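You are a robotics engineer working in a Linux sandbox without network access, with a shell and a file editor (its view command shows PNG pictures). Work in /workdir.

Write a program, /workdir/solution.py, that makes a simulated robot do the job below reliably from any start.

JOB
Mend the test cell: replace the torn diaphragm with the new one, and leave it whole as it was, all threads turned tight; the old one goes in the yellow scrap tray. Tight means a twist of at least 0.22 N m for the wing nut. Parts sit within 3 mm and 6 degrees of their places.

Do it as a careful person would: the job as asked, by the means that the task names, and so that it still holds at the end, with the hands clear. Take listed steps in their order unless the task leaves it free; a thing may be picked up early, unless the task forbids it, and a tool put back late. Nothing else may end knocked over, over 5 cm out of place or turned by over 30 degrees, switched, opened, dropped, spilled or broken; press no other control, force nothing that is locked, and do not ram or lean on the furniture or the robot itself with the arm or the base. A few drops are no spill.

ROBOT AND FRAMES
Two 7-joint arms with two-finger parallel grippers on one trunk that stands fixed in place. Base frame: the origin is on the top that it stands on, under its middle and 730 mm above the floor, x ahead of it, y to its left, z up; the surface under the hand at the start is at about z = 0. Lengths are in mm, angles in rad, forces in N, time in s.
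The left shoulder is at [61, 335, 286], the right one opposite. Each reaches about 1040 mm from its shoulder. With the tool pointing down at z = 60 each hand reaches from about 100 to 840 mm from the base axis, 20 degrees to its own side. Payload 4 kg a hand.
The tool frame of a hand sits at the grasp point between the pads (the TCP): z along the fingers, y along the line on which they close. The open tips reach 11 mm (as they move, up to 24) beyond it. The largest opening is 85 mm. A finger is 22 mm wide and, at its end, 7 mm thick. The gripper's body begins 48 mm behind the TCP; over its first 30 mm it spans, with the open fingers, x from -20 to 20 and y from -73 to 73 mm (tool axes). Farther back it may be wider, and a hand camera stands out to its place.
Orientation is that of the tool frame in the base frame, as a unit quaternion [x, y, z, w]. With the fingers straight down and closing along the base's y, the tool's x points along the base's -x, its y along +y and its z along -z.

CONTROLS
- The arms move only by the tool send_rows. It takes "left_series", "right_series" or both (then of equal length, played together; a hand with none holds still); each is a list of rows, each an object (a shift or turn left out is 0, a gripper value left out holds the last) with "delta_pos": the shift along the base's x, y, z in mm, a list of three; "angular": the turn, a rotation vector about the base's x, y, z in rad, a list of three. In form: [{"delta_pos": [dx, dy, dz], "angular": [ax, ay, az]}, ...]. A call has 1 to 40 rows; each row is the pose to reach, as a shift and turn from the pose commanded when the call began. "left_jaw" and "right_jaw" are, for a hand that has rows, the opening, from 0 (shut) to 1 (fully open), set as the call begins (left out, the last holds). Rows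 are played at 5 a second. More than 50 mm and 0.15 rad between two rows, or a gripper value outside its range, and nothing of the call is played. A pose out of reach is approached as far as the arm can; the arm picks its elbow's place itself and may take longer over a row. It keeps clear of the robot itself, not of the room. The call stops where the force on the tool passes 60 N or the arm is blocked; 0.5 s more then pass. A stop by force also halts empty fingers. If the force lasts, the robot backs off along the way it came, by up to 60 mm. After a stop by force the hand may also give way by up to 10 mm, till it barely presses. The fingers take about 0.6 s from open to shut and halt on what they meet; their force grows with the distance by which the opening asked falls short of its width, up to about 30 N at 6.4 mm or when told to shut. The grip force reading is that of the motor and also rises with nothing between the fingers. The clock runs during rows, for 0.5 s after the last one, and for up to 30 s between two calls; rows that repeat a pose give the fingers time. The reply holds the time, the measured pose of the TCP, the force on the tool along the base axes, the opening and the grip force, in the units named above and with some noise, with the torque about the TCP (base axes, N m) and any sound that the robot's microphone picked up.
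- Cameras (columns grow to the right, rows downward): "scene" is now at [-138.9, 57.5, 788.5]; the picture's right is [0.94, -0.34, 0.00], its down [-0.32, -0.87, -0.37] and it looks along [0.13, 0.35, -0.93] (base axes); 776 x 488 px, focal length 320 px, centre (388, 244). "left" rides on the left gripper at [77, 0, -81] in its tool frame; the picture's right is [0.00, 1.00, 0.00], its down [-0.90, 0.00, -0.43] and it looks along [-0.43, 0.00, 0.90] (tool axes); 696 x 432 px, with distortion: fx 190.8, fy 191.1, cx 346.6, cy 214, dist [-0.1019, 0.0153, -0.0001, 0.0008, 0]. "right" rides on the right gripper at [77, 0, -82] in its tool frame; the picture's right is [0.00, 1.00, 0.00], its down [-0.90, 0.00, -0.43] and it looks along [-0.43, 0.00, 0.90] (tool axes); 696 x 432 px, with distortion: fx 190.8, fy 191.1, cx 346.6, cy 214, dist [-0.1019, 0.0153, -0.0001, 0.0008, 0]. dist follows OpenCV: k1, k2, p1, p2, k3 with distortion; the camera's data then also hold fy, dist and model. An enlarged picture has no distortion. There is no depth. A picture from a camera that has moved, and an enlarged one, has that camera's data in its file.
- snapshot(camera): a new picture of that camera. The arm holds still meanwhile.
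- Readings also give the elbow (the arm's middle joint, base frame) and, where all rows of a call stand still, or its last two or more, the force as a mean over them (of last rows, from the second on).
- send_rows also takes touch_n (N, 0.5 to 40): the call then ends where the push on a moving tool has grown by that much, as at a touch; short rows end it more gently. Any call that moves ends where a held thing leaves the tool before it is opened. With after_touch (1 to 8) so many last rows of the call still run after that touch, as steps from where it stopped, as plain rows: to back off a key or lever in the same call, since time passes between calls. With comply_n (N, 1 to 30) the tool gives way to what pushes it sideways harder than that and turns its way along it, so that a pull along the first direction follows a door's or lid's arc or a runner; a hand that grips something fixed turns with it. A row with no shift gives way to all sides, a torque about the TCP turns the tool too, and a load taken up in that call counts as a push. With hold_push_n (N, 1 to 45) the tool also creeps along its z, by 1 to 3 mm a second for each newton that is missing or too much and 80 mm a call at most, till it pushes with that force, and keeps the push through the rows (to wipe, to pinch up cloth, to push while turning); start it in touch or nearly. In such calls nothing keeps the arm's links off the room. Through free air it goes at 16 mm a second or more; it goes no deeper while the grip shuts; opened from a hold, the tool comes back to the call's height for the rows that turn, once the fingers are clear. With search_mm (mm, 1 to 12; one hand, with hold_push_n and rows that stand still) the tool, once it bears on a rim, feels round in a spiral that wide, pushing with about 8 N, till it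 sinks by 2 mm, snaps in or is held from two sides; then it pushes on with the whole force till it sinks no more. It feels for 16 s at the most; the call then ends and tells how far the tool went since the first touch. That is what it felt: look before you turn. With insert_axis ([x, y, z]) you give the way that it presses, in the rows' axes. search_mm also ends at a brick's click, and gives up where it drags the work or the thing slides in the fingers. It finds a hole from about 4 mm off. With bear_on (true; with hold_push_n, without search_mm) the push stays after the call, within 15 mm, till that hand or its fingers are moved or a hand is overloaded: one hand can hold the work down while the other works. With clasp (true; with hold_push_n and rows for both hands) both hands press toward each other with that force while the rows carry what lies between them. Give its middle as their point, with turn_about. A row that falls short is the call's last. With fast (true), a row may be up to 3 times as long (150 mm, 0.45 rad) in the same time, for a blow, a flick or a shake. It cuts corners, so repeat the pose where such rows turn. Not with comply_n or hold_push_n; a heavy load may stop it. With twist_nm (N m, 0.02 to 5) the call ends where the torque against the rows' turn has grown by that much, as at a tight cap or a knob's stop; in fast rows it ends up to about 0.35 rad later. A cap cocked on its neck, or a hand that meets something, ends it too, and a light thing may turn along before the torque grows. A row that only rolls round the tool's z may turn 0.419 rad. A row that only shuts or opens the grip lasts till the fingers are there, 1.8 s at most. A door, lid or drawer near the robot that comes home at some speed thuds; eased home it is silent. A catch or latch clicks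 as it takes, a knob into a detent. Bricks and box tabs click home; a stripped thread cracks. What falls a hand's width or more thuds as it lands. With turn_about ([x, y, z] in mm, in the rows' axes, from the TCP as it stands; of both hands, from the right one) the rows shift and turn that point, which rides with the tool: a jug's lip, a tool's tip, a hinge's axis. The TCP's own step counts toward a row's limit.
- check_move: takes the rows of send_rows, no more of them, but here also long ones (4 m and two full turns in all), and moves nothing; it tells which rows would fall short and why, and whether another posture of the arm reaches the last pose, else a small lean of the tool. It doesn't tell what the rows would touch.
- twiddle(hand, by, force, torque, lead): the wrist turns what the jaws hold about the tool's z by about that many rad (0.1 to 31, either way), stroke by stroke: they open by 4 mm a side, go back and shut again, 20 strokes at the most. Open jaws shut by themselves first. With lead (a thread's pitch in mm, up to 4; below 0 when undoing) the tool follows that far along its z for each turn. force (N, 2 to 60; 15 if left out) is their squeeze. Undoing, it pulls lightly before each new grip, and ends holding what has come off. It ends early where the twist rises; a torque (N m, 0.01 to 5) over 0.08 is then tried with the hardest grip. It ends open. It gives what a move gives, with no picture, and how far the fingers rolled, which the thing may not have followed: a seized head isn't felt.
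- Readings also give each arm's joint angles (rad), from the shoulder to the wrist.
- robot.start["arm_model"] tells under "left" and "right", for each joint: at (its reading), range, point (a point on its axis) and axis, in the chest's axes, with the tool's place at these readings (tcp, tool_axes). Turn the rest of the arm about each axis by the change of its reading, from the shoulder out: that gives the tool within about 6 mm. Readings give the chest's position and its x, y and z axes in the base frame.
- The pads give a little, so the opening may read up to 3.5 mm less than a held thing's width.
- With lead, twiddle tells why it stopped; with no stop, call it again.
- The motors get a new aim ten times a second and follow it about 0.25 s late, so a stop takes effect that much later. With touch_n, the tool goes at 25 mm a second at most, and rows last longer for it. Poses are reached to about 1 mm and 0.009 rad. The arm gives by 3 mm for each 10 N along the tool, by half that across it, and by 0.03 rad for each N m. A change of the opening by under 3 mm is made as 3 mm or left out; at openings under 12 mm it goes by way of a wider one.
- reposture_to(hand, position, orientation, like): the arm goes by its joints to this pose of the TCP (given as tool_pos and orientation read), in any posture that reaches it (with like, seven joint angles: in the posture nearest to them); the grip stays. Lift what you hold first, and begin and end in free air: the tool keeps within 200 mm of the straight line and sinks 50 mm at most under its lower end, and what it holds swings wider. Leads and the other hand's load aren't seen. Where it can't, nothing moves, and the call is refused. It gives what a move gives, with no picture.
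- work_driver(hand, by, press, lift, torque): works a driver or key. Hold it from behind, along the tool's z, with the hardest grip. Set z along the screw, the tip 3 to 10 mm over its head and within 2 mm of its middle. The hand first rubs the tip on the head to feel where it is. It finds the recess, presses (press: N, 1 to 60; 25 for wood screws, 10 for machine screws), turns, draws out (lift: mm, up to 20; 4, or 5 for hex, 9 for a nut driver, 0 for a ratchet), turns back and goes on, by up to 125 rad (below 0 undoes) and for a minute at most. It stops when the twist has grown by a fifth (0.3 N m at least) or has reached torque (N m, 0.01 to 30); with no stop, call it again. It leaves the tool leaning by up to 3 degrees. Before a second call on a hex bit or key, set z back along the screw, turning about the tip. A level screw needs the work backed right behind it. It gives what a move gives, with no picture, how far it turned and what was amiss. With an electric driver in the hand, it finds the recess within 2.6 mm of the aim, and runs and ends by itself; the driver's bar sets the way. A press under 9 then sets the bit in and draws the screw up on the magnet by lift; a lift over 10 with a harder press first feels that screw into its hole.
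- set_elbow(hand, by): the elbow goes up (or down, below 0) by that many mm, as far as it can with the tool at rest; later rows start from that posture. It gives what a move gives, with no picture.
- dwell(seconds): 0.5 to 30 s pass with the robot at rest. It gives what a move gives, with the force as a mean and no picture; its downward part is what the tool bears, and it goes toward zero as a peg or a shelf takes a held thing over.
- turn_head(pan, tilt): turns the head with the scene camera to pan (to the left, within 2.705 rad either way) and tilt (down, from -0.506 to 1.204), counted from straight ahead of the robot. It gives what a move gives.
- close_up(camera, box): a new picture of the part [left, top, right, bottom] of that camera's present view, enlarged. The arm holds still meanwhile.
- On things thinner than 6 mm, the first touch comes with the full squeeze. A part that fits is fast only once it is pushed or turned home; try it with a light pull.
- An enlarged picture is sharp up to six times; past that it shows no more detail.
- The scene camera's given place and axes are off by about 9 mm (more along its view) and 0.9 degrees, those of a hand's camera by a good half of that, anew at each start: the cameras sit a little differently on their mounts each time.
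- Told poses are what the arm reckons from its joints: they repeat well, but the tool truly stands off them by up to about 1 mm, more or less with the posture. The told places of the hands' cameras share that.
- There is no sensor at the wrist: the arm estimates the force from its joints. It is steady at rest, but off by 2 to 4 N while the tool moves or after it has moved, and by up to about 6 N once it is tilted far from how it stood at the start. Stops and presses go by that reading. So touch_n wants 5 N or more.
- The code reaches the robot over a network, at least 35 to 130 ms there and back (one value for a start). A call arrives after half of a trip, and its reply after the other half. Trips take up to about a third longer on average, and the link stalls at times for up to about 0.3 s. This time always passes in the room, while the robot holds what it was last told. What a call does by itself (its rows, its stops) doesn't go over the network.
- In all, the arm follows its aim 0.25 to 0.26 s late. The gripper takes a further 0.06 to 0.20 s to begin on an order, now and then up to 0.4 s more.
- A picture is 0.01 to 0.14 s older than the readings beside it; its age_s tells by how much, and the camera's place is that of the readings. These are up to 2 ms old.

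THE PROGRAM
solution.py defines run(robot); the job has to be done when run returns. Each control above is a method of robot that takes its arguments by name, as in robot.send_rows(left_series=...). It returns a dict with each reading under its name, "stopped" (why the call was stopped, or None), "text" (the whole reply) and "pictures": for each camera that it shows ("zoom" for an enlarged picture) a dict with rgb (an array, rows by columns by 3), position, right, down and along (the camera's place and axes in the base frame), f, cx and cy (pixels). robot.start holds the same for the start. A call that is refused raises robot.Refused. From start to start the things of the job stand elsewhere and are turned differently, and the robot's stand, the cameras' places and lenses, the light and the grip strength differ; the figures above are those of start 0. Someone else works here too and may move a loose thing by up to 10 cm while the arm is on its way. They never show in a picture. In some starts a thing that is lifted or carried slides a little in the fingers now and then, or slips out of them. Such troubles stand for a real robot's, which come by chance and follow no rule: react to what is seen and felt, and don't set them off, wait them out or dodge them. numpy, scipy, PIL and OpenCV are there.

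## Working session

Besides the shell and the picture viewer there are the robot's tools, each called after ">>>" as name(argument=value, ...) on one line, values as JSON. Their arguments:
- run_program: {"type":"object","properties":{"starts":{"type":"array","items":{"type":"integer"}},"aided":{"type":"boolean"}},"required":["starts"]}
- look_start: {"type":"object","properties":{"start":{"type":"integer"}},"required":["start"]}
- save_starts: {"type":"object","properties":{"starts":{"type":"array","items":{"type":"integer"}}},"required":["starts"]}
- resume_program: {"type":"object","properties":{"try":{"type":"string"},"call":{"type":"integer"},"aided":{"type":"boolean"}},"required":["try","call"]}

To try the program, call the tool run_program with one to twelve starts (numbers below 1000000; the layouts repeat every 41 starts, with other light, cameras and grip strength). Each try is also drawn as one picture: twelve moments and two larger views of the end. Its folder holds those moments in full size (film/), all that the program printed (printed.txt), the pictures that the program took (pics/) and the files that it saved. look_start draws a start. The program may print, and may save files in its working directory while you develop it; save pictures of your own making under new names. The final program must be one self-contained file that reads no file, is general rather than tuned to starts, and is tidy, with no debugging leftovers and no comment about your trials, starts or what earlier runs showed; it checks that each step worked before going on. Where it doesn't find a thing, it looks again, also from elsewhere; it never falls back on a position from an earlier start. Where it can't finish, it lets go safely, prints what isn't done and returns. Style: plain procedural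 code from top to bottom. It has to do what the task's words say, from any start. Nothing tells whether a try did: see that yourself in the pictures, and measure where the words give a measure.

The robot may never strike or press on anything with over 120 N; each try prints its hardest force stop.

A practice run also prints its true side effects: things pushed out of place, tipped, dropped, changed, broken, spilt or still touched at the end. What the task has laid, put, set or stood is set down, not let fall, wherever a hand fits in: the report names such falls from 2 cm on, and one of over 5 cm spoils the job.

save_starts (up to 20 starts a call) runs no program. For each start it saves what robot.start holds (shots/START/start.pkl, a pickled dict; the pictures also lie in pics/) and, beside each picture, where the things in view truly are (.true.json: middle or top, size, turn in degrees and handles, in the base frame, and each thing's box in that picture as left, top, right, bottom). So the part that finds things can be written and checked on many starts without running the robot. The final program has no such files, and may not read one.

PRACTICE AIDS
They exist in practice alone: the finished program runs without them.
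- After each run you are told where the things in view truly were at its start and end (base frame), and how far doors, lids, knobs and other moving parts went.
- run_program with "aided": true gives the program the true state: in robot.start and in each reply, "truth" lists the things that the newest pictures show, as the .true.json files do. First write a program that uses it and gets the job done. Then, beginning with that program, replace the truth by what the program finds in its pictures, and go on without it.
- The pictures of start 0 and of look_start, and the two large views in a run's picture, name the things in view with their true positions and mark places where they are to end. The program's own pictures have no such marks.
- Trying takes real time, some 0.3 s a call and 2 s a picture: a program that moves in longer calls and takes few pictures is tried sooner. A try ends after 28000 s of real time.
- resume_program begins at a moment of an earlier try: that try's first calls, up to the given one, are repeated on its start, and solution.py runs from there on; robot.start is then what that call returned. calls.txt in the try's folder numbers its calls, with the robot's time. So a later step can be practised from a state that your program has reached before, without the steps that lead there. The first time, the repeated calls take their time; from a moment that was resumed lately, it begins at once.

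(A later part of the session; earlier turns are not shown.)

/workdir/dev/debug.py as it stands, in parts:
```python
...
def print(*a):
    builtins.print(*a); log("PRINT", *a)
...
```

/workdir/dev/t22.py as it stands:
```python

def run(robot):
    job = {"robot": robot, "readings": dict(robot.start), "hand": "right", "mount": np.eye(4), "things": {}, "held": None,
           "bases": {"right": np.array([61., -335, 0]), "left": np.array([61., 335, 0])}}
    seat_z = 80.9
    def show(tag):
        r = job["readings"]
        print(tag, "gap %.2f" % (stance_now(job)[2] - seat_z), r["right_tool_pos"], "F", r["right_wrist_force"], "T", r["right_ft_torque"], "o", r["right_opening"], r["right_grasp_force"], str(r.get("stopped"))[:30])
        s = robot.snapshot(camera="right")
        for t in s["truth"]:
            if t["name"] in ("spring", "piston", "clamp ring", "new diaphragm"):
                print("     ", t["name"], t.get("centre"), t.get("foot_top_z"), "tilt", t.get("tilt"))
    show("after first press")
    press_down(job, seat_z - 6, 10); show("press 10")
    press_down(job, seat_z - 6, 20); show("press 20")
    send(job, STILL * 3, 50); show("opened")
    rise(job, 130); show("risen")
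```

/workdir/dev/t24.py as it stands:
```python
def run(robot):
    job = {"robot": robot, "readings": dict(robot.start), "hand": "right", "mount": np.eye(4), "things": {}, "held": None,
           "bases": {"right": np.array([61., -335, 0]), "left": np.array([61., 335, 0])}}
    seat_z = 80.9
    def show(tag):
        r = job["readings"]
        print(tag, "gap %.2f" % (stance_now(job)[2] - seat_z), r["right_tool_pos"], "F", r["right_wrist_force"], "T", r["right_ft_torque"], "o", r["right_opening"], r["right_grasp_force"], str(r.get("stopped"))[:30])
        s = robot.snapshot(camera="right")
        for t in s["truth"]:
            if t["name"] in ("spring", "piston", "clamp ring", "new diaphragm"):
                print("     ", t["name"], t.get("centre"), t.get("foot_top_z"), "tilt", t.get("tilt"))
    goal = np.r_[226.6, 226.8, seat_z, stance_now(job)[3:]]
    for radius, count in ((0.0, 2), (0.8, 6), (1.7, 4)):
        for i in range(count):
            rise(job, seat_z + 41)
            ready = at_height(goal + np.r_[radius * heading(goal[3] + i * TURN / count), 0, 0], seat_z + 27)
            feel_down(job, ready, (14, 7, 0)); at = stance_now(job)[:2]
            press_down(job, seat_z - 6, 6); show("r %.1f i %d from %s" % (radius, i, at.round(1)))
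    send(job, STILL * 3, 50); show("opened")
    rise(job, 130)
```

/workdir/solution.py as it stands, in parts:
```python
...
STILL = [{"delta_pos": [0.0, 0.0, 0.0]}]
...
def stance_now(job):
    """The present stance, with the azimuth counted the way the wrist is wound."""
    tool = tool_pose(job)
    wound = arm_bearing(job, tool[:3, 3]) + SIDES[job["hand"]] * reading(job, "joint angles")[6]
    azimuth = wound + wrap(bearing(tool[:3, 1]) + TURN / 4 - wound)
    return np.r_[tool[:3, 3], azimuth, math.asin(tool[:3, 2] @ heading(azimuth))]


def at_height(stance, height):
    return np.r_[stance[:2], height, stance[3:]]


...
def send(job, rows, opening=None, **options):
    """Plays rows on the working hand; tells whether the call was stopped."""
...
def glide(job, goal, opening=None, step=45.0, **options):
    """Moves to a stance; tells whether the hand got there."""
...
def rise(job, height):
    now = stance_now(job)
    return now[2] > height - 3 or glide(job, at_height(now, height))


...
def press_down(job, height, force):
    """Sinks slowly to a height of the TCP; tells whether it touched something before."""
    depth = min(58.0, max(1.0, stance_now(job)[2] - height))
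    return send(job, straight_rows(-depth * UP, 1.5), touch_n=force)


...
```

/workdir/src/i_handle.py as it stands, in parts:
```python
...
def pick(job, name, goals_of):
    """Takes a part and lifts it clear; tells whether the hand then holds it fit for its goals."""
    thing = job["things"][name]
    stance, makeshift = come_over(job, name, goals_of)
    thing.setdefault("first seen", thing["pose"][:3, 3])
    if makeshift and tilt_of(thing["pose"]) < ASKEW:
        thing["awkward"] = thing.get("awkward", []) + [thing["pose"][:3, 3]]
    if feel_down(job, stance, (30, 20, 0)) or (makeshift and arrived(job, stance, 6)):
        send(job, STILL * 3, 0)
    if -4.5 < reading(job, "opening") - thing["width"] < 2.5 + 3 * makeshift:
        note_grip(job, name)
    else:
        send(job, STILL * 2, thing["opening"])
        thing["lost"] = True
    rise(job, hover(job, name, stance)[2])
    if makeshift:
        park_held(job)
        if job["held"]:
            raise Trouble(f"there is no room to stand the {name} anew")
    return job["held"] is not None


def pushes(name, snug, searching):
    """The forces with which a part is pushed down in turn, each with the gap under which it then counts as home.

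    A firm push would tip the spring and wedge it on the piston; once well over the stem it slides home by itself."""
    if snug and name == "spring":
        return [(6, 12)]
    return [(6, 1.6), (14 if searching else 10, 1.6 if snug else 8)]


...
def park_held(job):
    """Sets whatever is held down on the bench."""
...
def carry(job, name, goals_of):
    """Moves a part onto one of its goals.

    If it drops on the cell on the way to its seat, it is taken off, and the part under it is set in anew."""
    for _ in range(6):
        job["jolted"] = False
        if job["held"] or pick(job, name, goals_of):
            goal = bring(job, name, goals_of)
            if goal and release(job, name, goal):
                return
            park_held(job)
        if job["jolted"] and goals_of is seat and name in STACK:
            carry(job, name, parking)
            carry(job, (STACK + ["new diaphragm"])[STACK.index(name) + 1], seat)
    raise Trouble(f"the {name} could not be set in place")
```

>>> run_program(starts=[329,358,360,362,364,366,368,371,373,377,380,387])

```text
start 329: the program ran to its end; ended at 1107 s after 771 calls; force stops 0; side effects: none; picture: runs/064_start329/film.png
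truly, at the start (base frame, mm): new diaphragm middle [81.0, 86.0, 10.0], turned -63.0 degrees; clamp ring middle [226.0, 226.0, 46.0], turned -135.0 degrees; cell cover middle [226.0, 226.0, 72.0], turned -135.0 degrees; wing nut middle [274.0, 274.0, 75.0], turned -135.0 degrees; wing nut middle [178.0, 178.0, 75.0], turned -135.0 degrees; yellow scrap tray top [392.0, 350.0, 4.0], turned -135.0 degrees; leaflet middle [418.0, 64.0, 133.0], turned -127.0 degrees; air hose middle [459.0, 657.0, 3.0]; air hose middle [530.0, 587.0, 3.0]; hose plug middle [542.0, 708.0, 8.0], turned -19.0 degrees; hose plug middle [511.0, 740.0, 8.0], turned 122.0 degrees; hose plug middle [581.0, 669.0, 8.0], turned 103.0 degrees; hose plug middle [612.0, 638.0, 8.0], turned -32.0 degrees; scrap tray middle [392.0, 350.0, 14.0], turned -135.0 degrees
truly, at the end (base frame, mm): 
Stopped: the spring could not be set in place. Not done: put the cell together; put the wing nuts on; tighten the wing nuts.

start 358: the program ran to its end; ended at 1115 s after 657 calls; force stops 0; side effects: none; picture: runs/064_start358/film.png
truly, at the start (base frame, mm): new diaphragm middle [65.0, 213.0, 10.0], turned 64.0 degrees; clamp ring middle [156.0, 156.0, 46.0], turned -135.0 degrees; cell cover middle [156.0, 156.0, 72.0], turned -135.0 degrees; wing nut middle [204.0, 204.0, 75.0], turned -135.0 degrees; wing nut middle [107.0, 107.0, 75.0], turned -135.0 degrees; yellow scrap tray top [322.0, 279.0, 4.0], turned -135.0 degrees; leaflet middle [385.0, -4.0, 133.0], turned -143.0 degrees; air hose middle [388.0, 586.0, 3.0]; air hose middle [459.0, 516.0, 3.0]; scrap tray middle [322.0, 279.0, 14.0], turned -135.0 degrees; hose plug middle [471.0, 638.0,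 8.0], turned -19.0 degrees; hose plug middle [511.0, 598.0, 8.0], turned 103.0 degrees; hose plug middle [440.0, 669.0, 8.0], turned 122.0 degrees; hose plug middle [542.0, 567.0, 8.0], turned -32.0 degrees
truly, at the end (base frame, mm): new diaphragm middle [156.0, 156.0, 45.0], turned 139.0 degrees; clamp ring middle [155.0, 156.0, 46.0], turned -135.0 degrees; cell cover middle [156.0, 156.0, 72.0], turned -135.0 degrees; wing nut middle [204.0, 204.0, 75.0], turned 105.0 degrees; wing nut middle [107.0, 107.0, 75.0], turned 39.0 degrees; torn diaphragm middle [323.0, 280.0, 14.0], turned -150.0 degrees; yellow scrap tray top [322.0, 279.0, 4.0], turned -135.0 degrees; scrap tray middle [322.0, 279.0, 14.0], turned -135.0 degrees; leaflet middle [385.0, -4.0, 133.0], turned -143.0 degrees; hose plug middle [440.0, 669.0, 8.0], turned 122.0 degrees
The test cell is mended and the torn diaphragm lies in the tray.

start 360: the program ran to its end; ended at 1203 s after 663 calls; force stops 0; side effects: none; picture: runs/064_start360/film.png
truly, at the start (base frame, mm): new diaphragm middle [77.0, 87.0, 10.0], turned -133.0 degrees; clamp ring middle [226.0, 226.0, 46.0], turned -135.0 degrees; cell cover middle [226.0, 226.0, 72.0], turned -135.0 degrees; wing nut middle [274.0, 274.0, 75.0], turned -135.0 degrees; wing nut middle [178.0, 178.0, 75.0], turned -135.0 degrees; yellow scrap tray top [392.0, 350.0, 4.0], turned -135.0 degrees; leaflet middle [474.0, 74.0, 133.0], turned -134.0 degrees; scrap tray middle [392.0, 350.0, 14.0], turned -135.0 degrees; air hose middle [530.0, 587.0, 3.0]; air hose middle [459.0, 657.0, 3.0]; hose plug middle [581.0, 669.0, 8.0], turned 103.0 degrees; hose plug middle [612.0, 638.0, 8.0], turned -32.0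 degrees; hose plug middle [542.0, 708.0, 8.0], turned -19.0 degrees; hose plug middle [511.0, 740.0, 8.0], turned 122.0 degrees
truly, at the end (base frame, mm): clamp ring middle [227.0, 226.0, 46.0], turned -136.0 degrees; cell cover middle [225.0, 226.0, 72.0], turned -135.0 degrees; wing nut middle [274.0, 274.0, 75.0], turned -80.0 degrees; wing nut middle [178.0, 178.0, 75.0], turned 82.0 degrees; torn diaphragm middle [385.0, 341.0, 14.0], turned -121.0 degrees; yellow scrap tray top [392.0, 350.0, 4.0], turned -135.0 degrees; scrap tray middle [392.0, 350.0, 14.0], turned -135.0 degrees; leaflet middle [474.0, 74.0, 133.0], turned -134.0 degrees
The test cell is mended and the torn diaphragm lies in the tray.

start 362: the program ran to its end; ended at 1168 s after 694 calls; force stops 0; side effects: none; picture: runs/064_start362/film.png
truly, at the start (base frame, mm): new diaphragm middle [46.0, 217.0, 10.0], turned 61.0 degrees; clamp ring middle [226.0, 226.0, 46.0], turned -135.0 degrees; cell cover middle [226.0, 226.0, 72.0], turned -135.0 degrees; wing nut middle [274.0, 274.0, 75.0], turned -135.0 degrees; wing nut middle [178.0, 178.0, 75.0], turned -135.0 degrees; yellow scrap tray top [392.0, 350.0, 4.0], turned -135.0 degrees; leaflet middle [462.0, 131.0, 133.0], turned -134.0 degrees; scrap tray middle [392.0, 350.0, 14.0], turned -135.0 degrees; air hose middle [530.0, 587.0, 3.0]; air hose middle [459.0, 657.0, 3.0]
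truly, at the end (base frame, mm): new diaphragm middle [227.0, 227.0, 45.0], turned 168.0 degrees; cell cover middle [226.0, 226.0, 72.0], turned -135.0 degrees; wing nut middle [274.0, 274.0, 75.0], turned -80.0 degrees; wing nut middle [178.0, 178.0, 75.0], turned 6.0 degrees; torn diaphragm middle [389.0, 335.0, 14.0], turned -120.0 degrees; yellow scrap tray top [392.0, 350.0, 4.0], turned -135.0 degrees; scrap tray middle [392.0, 350.0, 14.0], turned -135.0 degrees; leaflet middle [462.0, 131.0, 133.0], turned -134.0 degrees
The test cell is mended and the torn diaphragm lies in the tray.

start 364: the program ran to its end; ended at 1185 s after 679 calls; force stops 0; side effects: none; picture: runs/064_start364/film.png
truly, at the start (base frame, mm): new diaphragm middle [277.0, 227.0, 10.0], turned -81.0 degrees; clamp ring middle [191.0, 262.0, 46.0], turned -135.0 degrees; cell cover middle [191.0, 262.0, 72.0], turned -135.0 degrees; wing nut middle [239.0, 310.0, 75.0], turned -135.0 degrees; wing nut middle [143.0, 214.0, 75.0], turned -135.0 degrees; yellow scrap tray top [357.0, 385.0, 4.0], turned -135.0 degrees; leaflet middle [401.0, 93.0, 133.0], turned -143.0 degrees; air hose middle [424.0, 692.0, 3.0]; air hose middle [494.0, 622.0, 3.0]; hose plug middle [506.0, 744.0, 8.0], turned -19.0 degrees; hose plug middle [546.0, 704.0, 8.0], turned 103.0 degrees; hose plug middle [475.0, 775.0, 8.0], turned 122.0 degrees; hose plug middle [577.0, 673.0, 8.0], turned -32.0 degrees; scrap tray middle [357.0, 385.0, 14.0], turned -135.0 degrees
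truly, at the end (base frame, mm): new diaphragm middle [191.0, 262.0, 45.0], turned -66.0 degrees; clamp ring middle [191.0, 262.0, 46.0], turned -135.0 degrees; cell cover middle [191.0, 262.0, 72.0], turned -135.0 degrees; wing nut middle [239.0, 310.0, 75.0], turned 79.0 degrees; wing nut middle [143.0, 214.0, 75.0], turned -158.0 degrees; torn diaphragm middle [359.0, 385.0, 14.0], turned -136.0 degrees; yellow scrap tray top [357.0, 386.0, 4.0], turned -135.0 degrees; scrap tray middle [357.0, 386.0, 14.0], turned -135.0 degrees; leaflet middle [401.0, 93.0, 133.0], turned -143.0 degrees
The test cell is mended and the torn diaphragm lies in the tray.

start 366: the program ran to its end; ended at 1146 s after 678 calls; force stops 0; side effects: none; picture: runs/064_start366/film.png
truly, at the start (base frame, mm): new diaphragm middle [43.0, 216.0, 10.0], turned 87.0 degrees; clamp ring middle [156.0, 226.0, 46.0], turned -135.0 degrees; cell cover middle [156.0, 226.0, 72.0], turned -135.0 degrees; wing nut middle [204.0, 274.0, 75.0], turned -135.0 degrees; wing nut middle [107.0, 178.0, 75.0], turned -135.0 degrees; yellow scrap tray top [322.0, 350.0, 4.0], turned -135.0 degrees; leaflet middle [351.0, 22.0, 133.0], turned -125.0 degrees; air hose middle [459.0, 587.0, 3.0]; scrap tray middle [322.0, 350.0, 14.0], turned -135.0 degrees; hose plug middle [542.0, 638.0, 8.0], turned -32.0 degrees; air hose middle [388.0, 657.0, 3.0]; hose plug middle [511.0, 669.0, 8.0], turned 103.0 degrees; hose plug middle [471.0, 708.0, 8.0], turned -19.0 degrees; hose plug middle [440.0, 740.0, 8.0], turned 122.0 degrees
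truly, at the end (base frame, mm): cell cover middle [155.0, 226.0, 72.0], turned -135.0 degrees; wing nut middle [204.0, 274.0, 75.0], turned -87.0 degrees; wing nut middle [107.0, 178.0, 75.0], turned 76.0 degrees; torn diaphragm middle [323.0, 350.0, 14.0], turned -150.0 degrees; yellow scrap tray top [322.0, 350.0, 4.0], turned -135.0 degrees; scrap tray middle [322.0, 350.0, 14.0], turned -135.0 degrees; leaflet middle [351.0, 22.0, 133.0], turned -125.0 degrees
The test cell is mended and the torn diaphragm lies in the tray.

start 368: the simulator could not run this start; take another

start 371: the program ran to its end; ended at 1164 s after 686 calls; force stops 0; side effects: none; picture: runs/064_start371/film.png
truly, at the start (base frame, mm): new diaphragm middle [55.0, 141.0, 10.0], turned 129.0 degrees; clamp ring middle [226.0, 226.0, 46.0], turned -135.0 degrees; cell cover middle [226.0, 226.0, 72.0], turned -135.0 degrees; wing nut middle [274.0, 274.0, 75.0], turned -135.0 degrees; wing nut middle [178.0, 178.0, 75.0], turned -135.0 degrees; yellow scrap tray top [392.0, 350.0, 4.0], turned -135.0 degrees; leaflet middle [423.0, 62.0, 133.0], turned -128.0 degrees; scrap tray middle [392.0, 350.0, 14.0], turned -135.0 degrees; air hose middle [530.0, 587.0, 3.0]; air hose middle [459.0, 657.0, 3.0]; hose plug middle [581.0, 669.0, 8.0], turned 103.0 degrees; hose plug middle [612.0, 638.0, 8.0], turned -32.0 degrees; hose plug middle [542.0, 708.0, 8.0], turned -19.0 degrees; hose plug middle [511.0, 740.0, 8.0], turned 122.0 degrees
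truly, at the end (base frame, mm): cell cover middle [226.0, 227.0, 72.0], turned -135.0 degrees; wing nut middle [274.0, 274.0, 75.0], turned -80.0 degrees; wing nut middle [178.0, 178.0, 75.0], turned 69.0 degrees; torn diaphragm middle [390.0, 336.0, 14.0], turned -121.0 degrees; yellow scrap tray top [393.0, 350.0, 4.0], turned -135.0 degrees; scrap tray middle [393.0, 350.0, 14.0], turned -135.0 degrees; leaflet middle [423.0, 62.0, 133.0], turned -128.0 degrees
The test cell is mended and the torn diaphragm lies in the tray.

start 373: the program ran to its end; ended at 1140 s after 652 calls; force stops 0; side effects: none; picture: runs/064_start373/film.png
truly, at the start (base frame, mm): new diaphragm middle [41.0, 211.0, 10.0], turned -75.0 degrees; clamp ring middle [156.0, 156.0, 46.0], turned -135.0 degrees; cell cover middle [156.0, 156.0, 72.0], turned -135.0 degrees; wing nut middle [204.0, 204.0, 75.0], turned -135.0 degrees; wing nut middle [107.0, 107.0, 75.0], turned -135.0 degrees; yellow scrap tray top [322.0, 279.0, 4.0], turned -135.0 degrees; leaflet middle [431.0, 50.0, 133.0], turned -143.0 degrees; air hose middle [459.0, 516.0, 3.0]; air hose middle [388.0, 586.0, 3.0]; hose plug middle [511.0, 598.0, 8.0], turned 103.0 degrees; hose plug middle [542.0, 567.0, 8.0], turned -32.0 degrees; hose plug middle [471.0, 638.0, 8.0], turned -19.0 degrees; scrap tray middle [322.0, 279.0, 14.0], turned -135.0 degrees; hose plug middle [440.0, 669.0, 8.0], turned 122.0 degrees
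truly, at the end (base frame, mm): cell cover middle [155.0, 155.0, 72.0], turned -135.0 degrees; wing nut middle [204.0, 204.0, 75.0], turned 108.0 degrees; wing nut middle [107.0, 107.0, 75.0], turned 45.0 degrees; torn diaphragm middle [322.0, 280.0, 14.0], turned -150.0 degrees; yellow scrap tray top [322.0, 280.0, 4.0], turned -135.0 degrees; scrap tray middle [322.0, 280.0, 14.0], turned -135.0 degrees; leaflet middle [431.0, 50.0, 133.0], turned -143.0 degrees; hose plug middle [440.0, 669.0, 8.0], turned 122.0 degrees; hose plug middle [471.0, 638.0, 8.0], turned -19.0 degrees; air hose middle [388.0, 586.0, 3.0]
The test cell is mended and the torn diaphragm lies in the tray.

start 377: the program ran to its end; ended at 1299 s after 736 calls; force stops 0; side effects: none; picture: runs/064_start377/film.png
truly, at the start (base frame, mm): new diaphragm middle [85.0, 103.0, 10.0], turned 98.0 degrees; clamp ring middle [226.0, 226.0, 46.0], turned -135.0 degrees; cell cover middle [226.0, 226.0, 72.0], turned -135.0 degrees; wing nut middle [274.0, 274.0, 75.0], turned -135.0 degrees; wing nut middle [178.0, 178.0, 75.0], turned -135.0 degrees; yellow scrap tray top [392.0, 350.0, 4.0], turned -135.0 degrees; leaflet middle [454.0, 57.0, 133.0], turned -138.0 degrees; air hose middle [459.0, 657.0, 3.0]; air hose middle [530.0, 587.0, 3.0]; hose plug middle [542.0, 708.0, 8.0], turned -19.0 degrees; hose plug middle [581.0, 669.0, 8.0], turned 103.0 degrees; hose plug middle [511.0, 740.0, 8.0], turned 122.0 degrees; hose plug middle [612.0, 638.0, 8.0], turned -32.0 degrees; scrap tray middle [392.0, 350.0, 14.0], turned -135.0 degrees
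truly, at the end (base frame, mm): clamp ring middle [226.0, 227.0, 46.0], turned -135.0 degrees; cell cover middle [226.0, 226.0, 72.0], turned -135.0 degrees; wing nut middle [274.0, 274.0, 75.0], turned -94.0 degrees; wing nut middle [178.0, 178.0, 75.0], turned 51.0 degrees; torn diaphragm middle [390.0, 337.0, 14.0], turned -120.0 degrees; yellow scrap tray top [393.0, 351.0, 4.0], turned -135.0 degrees; scrap tray middle [393.0, 351.0, 14.0], turned -135.0 degrees; leaflet middle [454.0, 57.0, 133.0], turned -138.0 degrees
The clamp ring has slipped out of the fingers.
The test cell is mended and the torn diaphragm lies in the tray.

start 380: the program ran to its end; ended at 1167 s after 687 calls; force stops 0; side effects: none; picture: runs/064_start380/film.png
truly, at the start (base frame, mm): new diaphragm middle [132.0, 73.0, 10.0], turned -72.0 degrees; clamp ring middle [226.0, 226.0, 46.0], turned -135.0 degrees; cell cover middle [226.0, 226.0, 72.0], turned -135.0 degrees; wing nut middle [274.0, 274.0, 75.0], turned -135.0 degrees; wing nut middle [178.0, 178.0, 75.0], turned -135.0 degrees; yellow scrap tray top [392.0, 350.0, 4.0], turned -135.0 degrees; leaflet middle [479.0, 84.0, 133.0], turned -139.0 degrees; scrap tray middle [392.0, 350.0, 14.0], turned -135.0 degrees; air hose middle [459.0, 657.0, 3.0]; air hose middle [530.0, 587.0, 3.0]
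truly, at the end (base frame, mm): new diaphragm middle [227.0, 226.0, 45.0], turned -72.0 degrees; cell cover middle [226.0, 226.0, 72.0], turned -135.0 degrees; wing nut middle [274.0, 274.0, 75.0], turned -80.0 degrees; wing nut middle [178.0, 178.0, 75.0], turned 86.0 degrees; torn diaphragm middle [384.0, 341.0, 14.0], turned -119.0 degrees; yellow scrap tray top [392.0, 350.0, 4.0], turned -135.0 degrees; scrap tray middle [392.0, 350.0, 14.0], turned -135.0 degrees; leaflet middle [479.0, 84.0, 133.0], turned -139.0 degrees
The clamp ring has slipped out of the fingers.
The test cell is mended and the torn diaphragm lies in the tray.

start 387: the program ran to its end; ended at 1175 s after 671 calls; force stops 0; side effects: none; picture: runs/064_start387/film.png
truly, at the start (base frame, mm): new diaphragm middle [46.0, 163.0, 10.0], turned 98.0 degrees; clamp ring middle [226.0, 226.0, 46.0], turned -135.0 degrees; cell cover middle [226.0, 226.0, 72.0], turned -135.0 degrees; wing nut middle [274.0, 274.0, 75.0], turned -135.0 degrees; wing nut middle [178.0, 178.0, 75.0], turned -135.0 degrees; yellow scrap tray top [324.0, 359.0, 4.0], turned -45.0 degrees; leaflet middle [416.0, 16.0, 133.0], turned -125.0 degrees; scrap tray middle [324.0, 359.0, 14.0], turned -45.0 degrees; air hose middle [530.0, 587.0, 3.0]; air hose middle [459.0, 657.0, 3.0]; hose plug middle [612.0, 638.0, 8.0], turned -32.0 degrees; hose plug middle [581.0, 669.0, 8.0], turned 103.0 degrees; hose plug middle [542.0, 708.0, 8.0], turned -19.0 degrees
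truly, at the end (base frame, mm): cell cover middle [226.0, 226.0, 72.0], turned -135.0 degrees; wing nut middle [274.0, 274.0, 75.0], turned -81.0 degrees; wing nut middle [178.0, 178.0, 75.0], turned 88.0 degrees; torn diaphragm middle [322.0, 359.0, 14.0], turned -135.0 degrees; yellow scrap tray top [324.0, 359.0, 4.0], turned -45.0 degrees; scrap tray middle [324.0, 359.0, 14.0], turned -45.0 degrees; leaflet middle [416.0, 16.0, 133.0], turned -125.0 degrees
The test cell is mended and the torn diaphragm lies in the tray.
```

```bash
cd /workdir; for d in runs/064_*; do echo "== $d"; cat $d/printed.txt; done
```

```text
== runs/064_start329
Stopped: the spring could not be set in place. Not done: put the cell together; put the wing nuts on; tighten the wing nuts.
== runs/064_start358
The test cell is mended and the torn diaphragm lies in the tray.
== runs/064_start360
The test cell is mended and the torn diaphragm lies in the tray.
== runs/064_start362
The test cell is mended and the torn diaphragm lies in the tray.
== runs/064_start364
The test cell is mended and the torn diaphragm lies in the tray.
== runs/064_start366
The test cell is mended and the torn diaphragm lies in the tray.
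== runs/064_start371
The test cell is mended and the torn diaphragm lies in the tray.
== runs/064_start373
The test cell is mended and the torn diaphragm lies in the tray.
== runs/064_start377
The clamp ring has slipped out of the fingers.
The test cell is mended and the torn diaphragm lies in the tray.
== runs/064_start380
The clamp ring has slipped out of the fingers.
The test cell is mended and the torn diaphragm lies in the tray.
== runs/064_start387
The test cell is mended and the torn diaphragm lies in the tray.
```

```bash
cd /workdir; python3 - <<'E'
import glob,re,cv2,numpy as np
d='runs/064_start329/pics/'
n=lambda p:int(re.findall(r'/(\d+)_',p)[-1])
fs=sorted(glob.glob(d+'*_zoom.png'),key=n)
fs=[f for f in fs if 405<=n(f)]
print(len(fs),[n(f) for f in fs])
ims=[]
for f in fs[:77]:
    im=cv2.imread(f); h,w=im.shape[:2]
    im=cv2.resize(im[:, (w-h)//2:(w+h)//2] if w>h else im,(170,170),interpolation=cv2.INTER_AREA)
    cv2.putText(im,'#%d'%n(f),(4,16),0,0.55,(0,255,255),2); ims.append(im)
ims+=[np.zeros((170,170,3),np.uint8)]*(77-len(ims))
cv2.imwrite('pics/m3.png',np.vstack([np.hstack(ims[i:i+11]) for i in range(0,77,11)]))
E
awk 'NR>=405 && NR<=520 {printf "%s:%s:%s  ", $1,$2,substr($4,1,5)} END{print ""}' runs/064_start329/calls.txt
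```

```text
71 [405, 409, 417, 421, 426, 430, 437, 442, 448, 452, 459, 463, 468, 472, 478, 485, 491, 498, 504, 510, 516, 523, 529, 535, 541, 547, 553, 559, 568, 576, 580, 585, 589, 596, 602, 609, 615, 621, 627, 633, 639, 645, 652, 658, 664, 670, 676, 684, 693, 702, 707, 708, 717, 722, 728, 736, 740, 745, 749, 758, 765, 769, 774, 778, 786, 793, 797, 803, 807, 815, 822]
405:673.4:send_  406:673.5:check  407:674.8:send_  408:674.9:close  409:675.8:send_  410:676.7:send_  411:677.7:send_  412:682.0:send_  413:683.5:send_  414:684.3:send_  415:684.3:close  416:685.0:check  417:685.0:check  418:687.3:send_  419:687.4:close  420:690.1:send_  421:691.3:send_  422:692.6:send_  423:694.2:send_  424:694.2:close  425:695.3:send_  426:695.4:check  427:697.9:send_  428:698.0:close  429:698.8:send_  430:699.8:send_  431:700.9:send_  432:703.1:send_  433:703.9:send_  434:703.9:close  435:705.5:send_  436:706.5:send_  437:707.5:send_  438:709.7:send_  439:710.5:send_  440:710.5:close  441:711.4:send_  442:712.4:send_  443:713.3:send_  444:716.0:send_  445:716.7:send_  446:716.8:close  447:717.6:send_  448:718.6:send_  449:719.5:send_  450:721.3:send_  451:722.7:send_  452:723.5:send_  453:723.5:close  454:724.4:send_  455:725.3:send_  456:726.3:send_  457:727.8:send_  458:728.5:send_  459:728.6:close  460:729.4:send_  461:730.4:send_  462:731.4:send_  463:733.1:send_  464:733.9:send_  465:733.9:close  466:734.8:send_  467:735.7:send_  468:736.7:send_  469:738.2:send_  470:738.9:send_  471:739.0:close  472:739.8:send_  473:740.8:send_  474:741.8:send_  475:743.3:send_  476:744.1:send_  477:744.2:close  478:745.2:send_  479:746.1:send_  480:747.1:send_  481:748.6:send_  482:749.3:send_  483:749.4:close  484:750.2:send_  485:751.2:send_  486:752.1:send_  487:753.6:send_  488:754.3:send_  489:754.4:close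  490:755.3:send_  491:756.4:send_  492:757.3:send_  493:759.0:send_  494:759.7:send_  495:759.8:close  496:760.6:send_  497:761.6:send_  498:762.6:send_  499:764.3:send_  500:765.0:send_  501:765.1:close  502:765.9:send_  503:766.9:send_  504:767.8:send_  505:769.6:send_  506:770.4:send_  507:770.4:close  508:771.2:send_  509:772.2:send_  510:773.2:send_  511:774.7:send_  512:775.5:send_  513:775.5:close  514:776.4:send_  515:777.3:send_  516:778.3:send_  517:780.1:send_  518:780.8:send_  519:781.1:check  520:783.2:send_  
```

View /workdir/pics/m3.png

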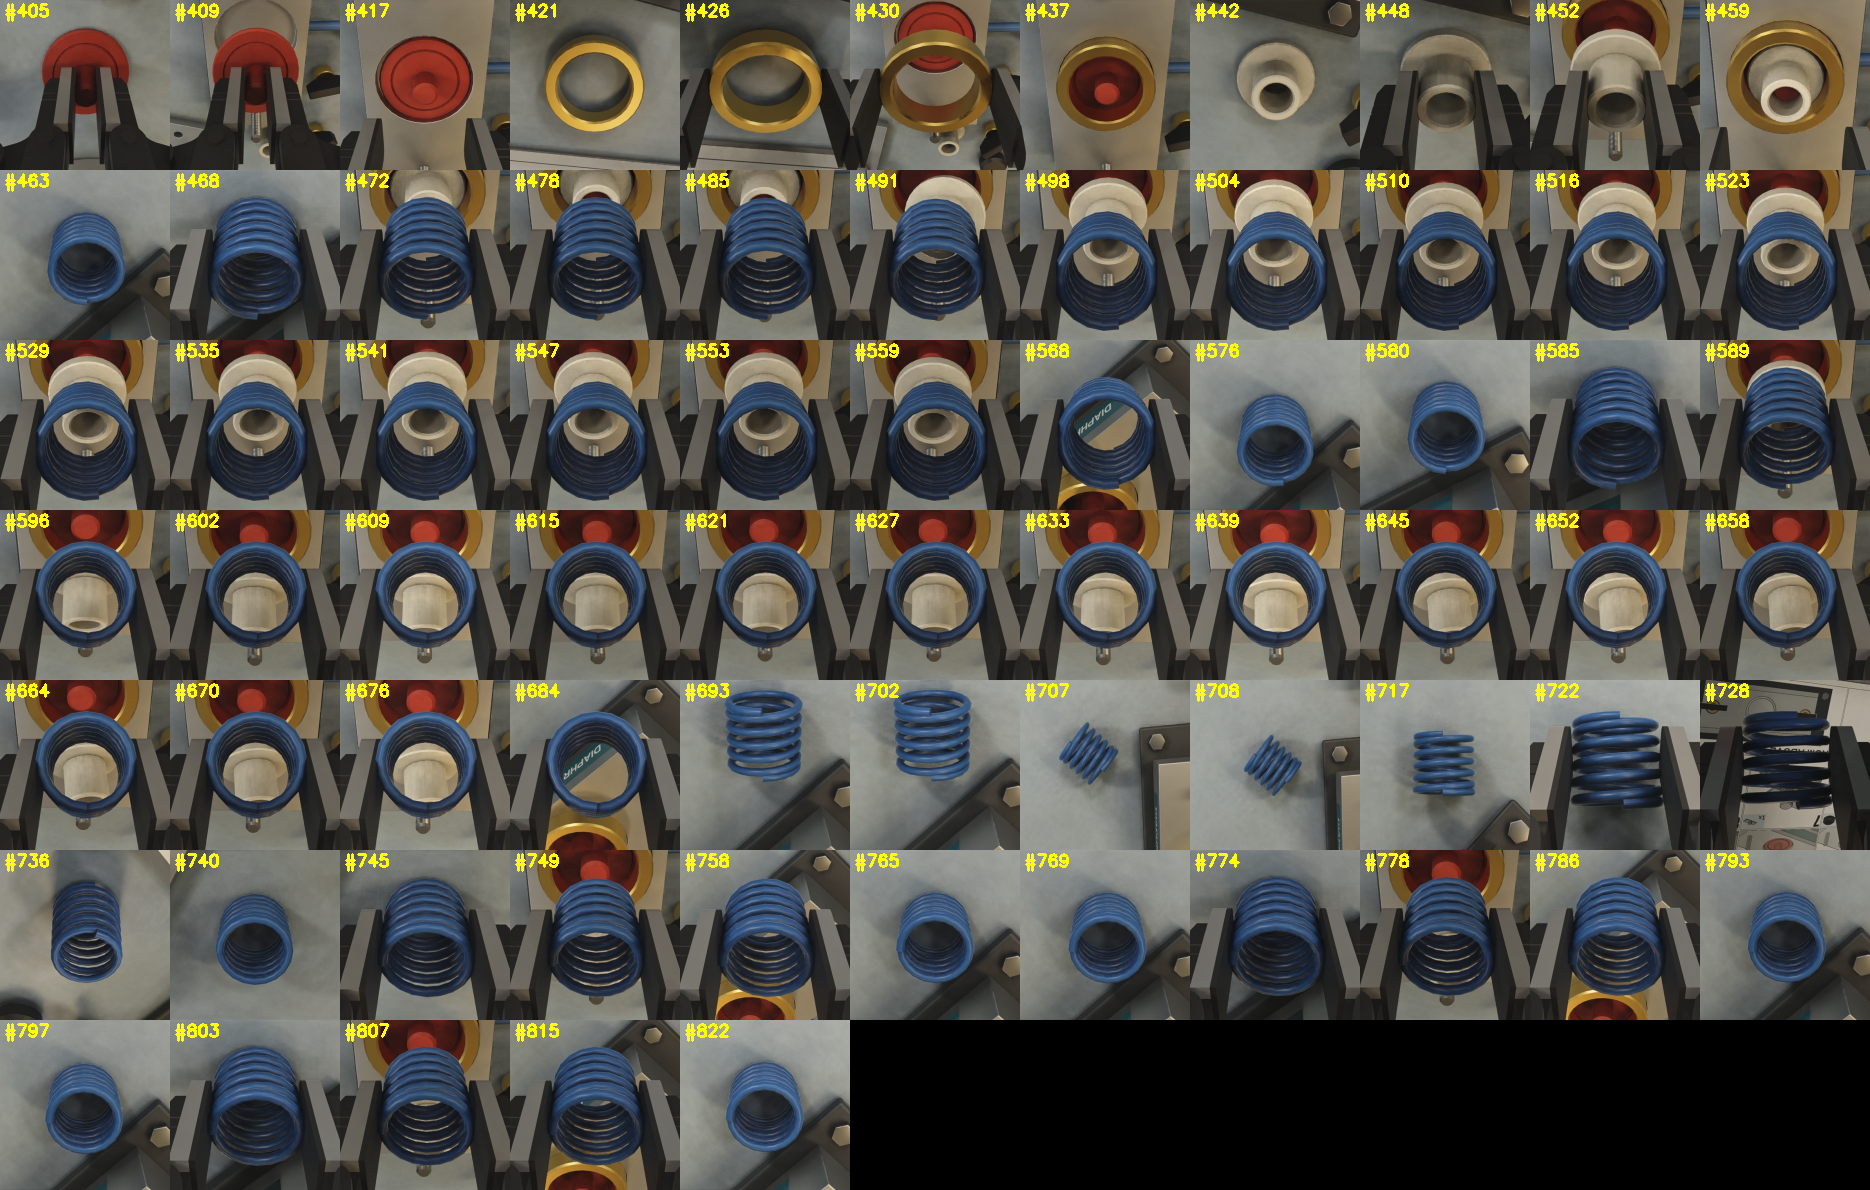

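```bash
cd /workdir; python3 - <<'E'
s=open('dev/t22.py').read()
head=s.split('    show("after first press")')[0].replace('("spring", "piston", "clamp ring", "new diaphragm")','("spring", "piston")').replace('t.get("tilt"))','t.get("tilt")); T[t["name"]] = t').replace('    seat_z = 80.9','    seat_z = 80.9; T = {}')
open('dev/t25.py','w').write(head+'''    goal = np.r_[226.6, 226.8, seat_z, stance_now(job)[3:]]
    for dx, dy, low in ((0, 0.2, 16), (0.3, 0.9, 14), (-1.6, 0.4, 16.5), (1.6, -0.2, 15), (0, 1.4, 13), (-1.8, -1.8, 17)):
        rise(job, seat_z + 34)
        glide(job, at_height(goal + (dx, dy, 0, 0, 0), seat_z + 34)); glide(job, at_height(goal + (dx, dy, 0, 0, 0), seat_z + 24))
        press_down(job, seat_z + low, 6); gap = stance_now(job)[2] - seat_z
        send(job, STILL * 3, 50); show("let go at %.1f" % gap)
        if T["spring"]["foot_top_z"][0] > 46.5 or T["spring"]["tilt"] > 3: break
        glide(job, goal + (0, -0.6, 0, 0, 0), step=6); send(job, STILL * 3, 0)
    send(job, STILL * 3, 50); rise(job, 130)
''')
import re
for r,a,b in (('063_start329',0,80),('064_start329',430,446)):
    L=[l.split() for l in open('runs/%s/calls.txt'%r)]
    L=[l for l in L if l and l[0].isdigit()]
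    L=L[-75:] if r.startswith('063') else L[a:b]
    print(r,[(y[0],round(float(y[1])-float(x[1]),1)) for x,y in zip(L,L[1:]) if float(y[1])-float(x[1])>1.7])
E
cat dev/solution_clean_064.py dev/t25.py > solution.py
```

```text
063_start329 [('435', 4.0), ('441', 2.3), ('447', 2.1), ('453', 2.2), ('459', 5.1), ('465', 4.9), ('471', 5.1), ('477', 5.2), ('483', 2.1), ('489', 2.4), ('495', 5.4), ('501', 5.2)]
064_start329 [('432', 2.2), ('438', 2.2), ('444', 2.7)]
```

>>> resume_program(try="059_start329", call=430, aided=true)

```text
start 329: the program ran to its end; ended at 732 s after 50 calls; force stops 0; side effects: none; picture: runs/065_start329/film.png
truly, at the start (base frame, mm): new diaphragm middle [81.0, 86.0, 10.0], turned -63.0 degrees; clamp ring middle [226.0, 226.0, 46.0], turned -135.0 degrees; cell cover middle [226.0, 226.0, 72.0], turned -135.0 degrees; wing nut middle [274.0, 274.0, 75.0], turned -135.0 degrees; wing nut middle [178.0, 178.0, 75.0], turned -135.0 degrees; yellow scrap tray top [392.0, 350.0, 4.0], turned -135.0 degrees; leaflet middle [418.0, 64.0, 133.0], turned -127.0 degrees; air hose middle [459.0, 657.0, 3.0]; air hose middle [530.0, 587.0, 3.0]; hose plug middle [542.0, 708.0, 8.0], turned -19.0 degrees; hose plug middle [511.0, 740.0, 8.0], turned 122.0 degrees; hose plug middle [581.0, 669.0, 8.0], turned 103.0 degrees; hose plug middle [612.0, 638.0, 8.0], turned -32.0 degrees; scrap tray middle [392.0, 350.0, 14.0], turned -135.0 degrees
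truly, at the end (base frame, mm): new diaphragm middle [226.0, 226.0, 45.0], turned -63.0 degrees; clamp ring middle [226.0, 226.0, 46.0], turned -134.0 degrees; piston middle [226.0, 226.0, 52.0], turned -132.0 degrees; spring middle [226.0, 227.0, 60.0], turned -97.0 degrees; spring cap middle [-60.0, 194.0, 8.0], turned -104.0 degrees; cell cover middle [14.0, 156.0, 19.0], turned -150.0 degrees; wing nut middle [178.0, 86.0, 14.0], turned -180.0 degrees; wing nut middle [237.0, 336.0, 14.0], turned 75.0 degrees; torn diaphragm middle [376.0, 332.0, 14.0], turned -151.0 degrees; yellow scrap tray top [392.0, 350.0, 4.0], turned -135.0 degrees; scrap tray middle [392.0, 350.0, 14.0], turned -135.0 degrees; leaflet middle [418.0, 64.0, 133.0], turned -127.0 degrees; stud cap middle [-102.0, -42.0, 12.0], turned -133.0 degrees
let go at 16.4 gap 16.40 [226.3, 227.0, 97.3] F [-0.4, -1.1, 1.8] T [0.16, -0.2, 0.25] o 49.5 0.0 None
      piston [225.0, 226.0, 52.0] [39.0, 66.0] tilt 0
      spring [225.0, 227.0, 60.0] [45.0, 75.0] tilt 0
let go at 13.9 gap 13.90 [227.0, 227.4, 94.8] F [-2.7, 1.7, 4.0] T [-0.39, -0.51, 0.17] o 49.9 0.0 None
      piston [226.0, 226.0, 52.0] [39.0, 66.0] tilt 0
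      spring [226.0, 227.0, 60.0] [45.0, 75.0] tilt 0
let go at 20.7 gap 20.60 [225.1, 227.7, 101.5] F [-2.3, 0.2, 2.9] T [-0.24, -0.34, 0.36] o 49.9 0.1 None
      piston [226.0, 226.0, 52.0] [39.0, 66.0] tilt 0
      spring [226.0, 225.0, 60.0] [45.0, 75.0] tilt 0
let go at 15.9 gap 15.80 [228.1, 226.6, 96.7] F [-0.4, 0.2, 3.2] T [-0.2, -0.06, 0.31] o 49.5 0.0 None
      piston [226.0, 226.0, 52.0] [39.0, 66.0] tilt 0
      spring [227.0, 226.0, 60.0] [45.0, 75.0] tilt 0
let go at 20.5 gap 20.50 [226.6, 228.2, 101.4] F [-2.3, -0.5, 2.4] T [-0.05, -0.34, 0.37] o 49.5 0.0 None
      piston [226.0, 226.0, 52.0] [39.0, 66.0] tilt 0
      spring [226.0, 225.0, 60.0] [45.0, 75.0] tilt 0
let go at 17.4 gap 17.40 [225.3, 225.5, 98.3] F [0.5, 1.0, 3.0] T [-0.2, -0.11, 0.28] o 50.3 0.0 None
      piston [226.0, 226.0, 52.0] [39.0, 66.0] tilt 0
      spring [227.0, 227.0, 60.0] [45.0, 75.0] tilt 0
```

```bash
cd /workdir; cp dev/solution_clean_064.py solution.py; cut -c1-110 runs/065_start329/printed.txt
```

```text
let go at 16.4 gap 16.40 [226.3, 227.0, 97.3] F [-0.4, -1.1, 1.8] T [0.16, -0.2, 0.25] o 49.5 0.0 None
      piston [225.0, 226.0, 52.0] [39.0, 66.0] tilt 0
      spring [225.0, 227.0, 60.0] [45.0, 75.0] tilt 0
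let go at 13.9 gap 13.90 [227.0, 227.4, 94.8] F [-2.7, 1.7, 4.0] T [-0.39, -0.51, 0.17] o 49.9 0.0 None
      piston [226.0, 226.0, 52.0] [39.0, 66.0] tilt 0
      spring [226.0, 227.0, 60.0] [45.0, 75.0] tilt 0
let go at 20.7 gap 20.60 [225.1, 227.7, 101.5] F [-2.3, 0.2, 2.9] T [-0.24, -0.34, 0.36] o 49.9 0.1 None
      piston [226.0, 226.0, 52.0] [39.0, 66.0] tilt 0
      spring [226.0, 225.0, 60.0] [45.0, 75.0] tilt 0
let go at 15.9 gap 15.80 [228.1, 226.6, 96.7] F [-0.4, 0.2, 3.2] T [-0.2, -0.06, 0.31] o 49.5 0.0 None
      piston [226.0, 226.0, 52.0] [39.0, 66.0] tilt 0
      spring [227.0, 226.0, 60.0] [45.0, 75.0] tilt 0
let go at 20.5 gap 20.50 [226.6, 228.2, 101.4] F [-2.3, -0.5, 2.4] T [-0.05, -0.34, 0.37] o 49.5 0.0 None
      piston [226.0, 226.0, 52.0] [39.0, 66.0] tilt 0
      spring [226.0, 225.0, 60.0] [45.0, 75.0] tilt 0
let go at 17.4 gap 17.40 [225.3, 225.5, 98.3] F [0.5, 1.0, 3.0] T [-0.2, -0.11, 0.28] o 50.3 0.0 None
      piston [226.0, 226.0, 52.0] [39.0, 66.0] tilt 0
      spring [227.0, 227.0, 60.0] [45.0, 75.0] tilt 0
```

```bash
cd /workdir; python3 - <<'E'
p='/workdir/src/i_handle.py'; s=open(p).read()
for old,new in (
("once well over the stem it slides home by itself.","once it is on the stem it slides home by itself."),
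("        return [(6, 12)]\n","        return [(6, 18)]\n"),
("    If it drops on the cell on the way to its seat, it is taken off, and the part under it is set in anew.",
 "    If it drops on the cell on the way to its seat, or the spring won't go on, the part under it is set in anew."),
("""                return
            park_held(job)
        if job["jolted"]""","""                return
            job["jolted"] |= name == "spring" and job["held"] is not None
            park_held(job)
        if job["jolted"]""")):
    assert s.count(old)==1, old
    s=s.replace(old,new)
open(p,'w').write(s)
E
dev/build.sh; diff dev/solution_clean_064.py solution.py; awk 'length>120' solution.py | wc -l; cp solution.py dev/solution_clean_066.py
```

```text
1810 solution.py
1447c1447
<     A firm push would tip the spring and wedge it on the piston; once well over the stem it slides home by itself."""
---
>     A firm push would tip the spring and wedge it on the piston; once it is on the stem it slides home by itself."""
1449c1449
<         return [(6, 12)]
---
>         return [(6, 18)]
1536c1536
<     If it drops on the cell on the way to its seat, it is taken off, and the part under it is set in anew."""
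---
>     If it drops on the cell on the way to its seat, or the spring won't go on, the part under it is set in anew."""
1542a1543
>             job["jolted"] |= name == "spring" and job["held"] is not None
0
```

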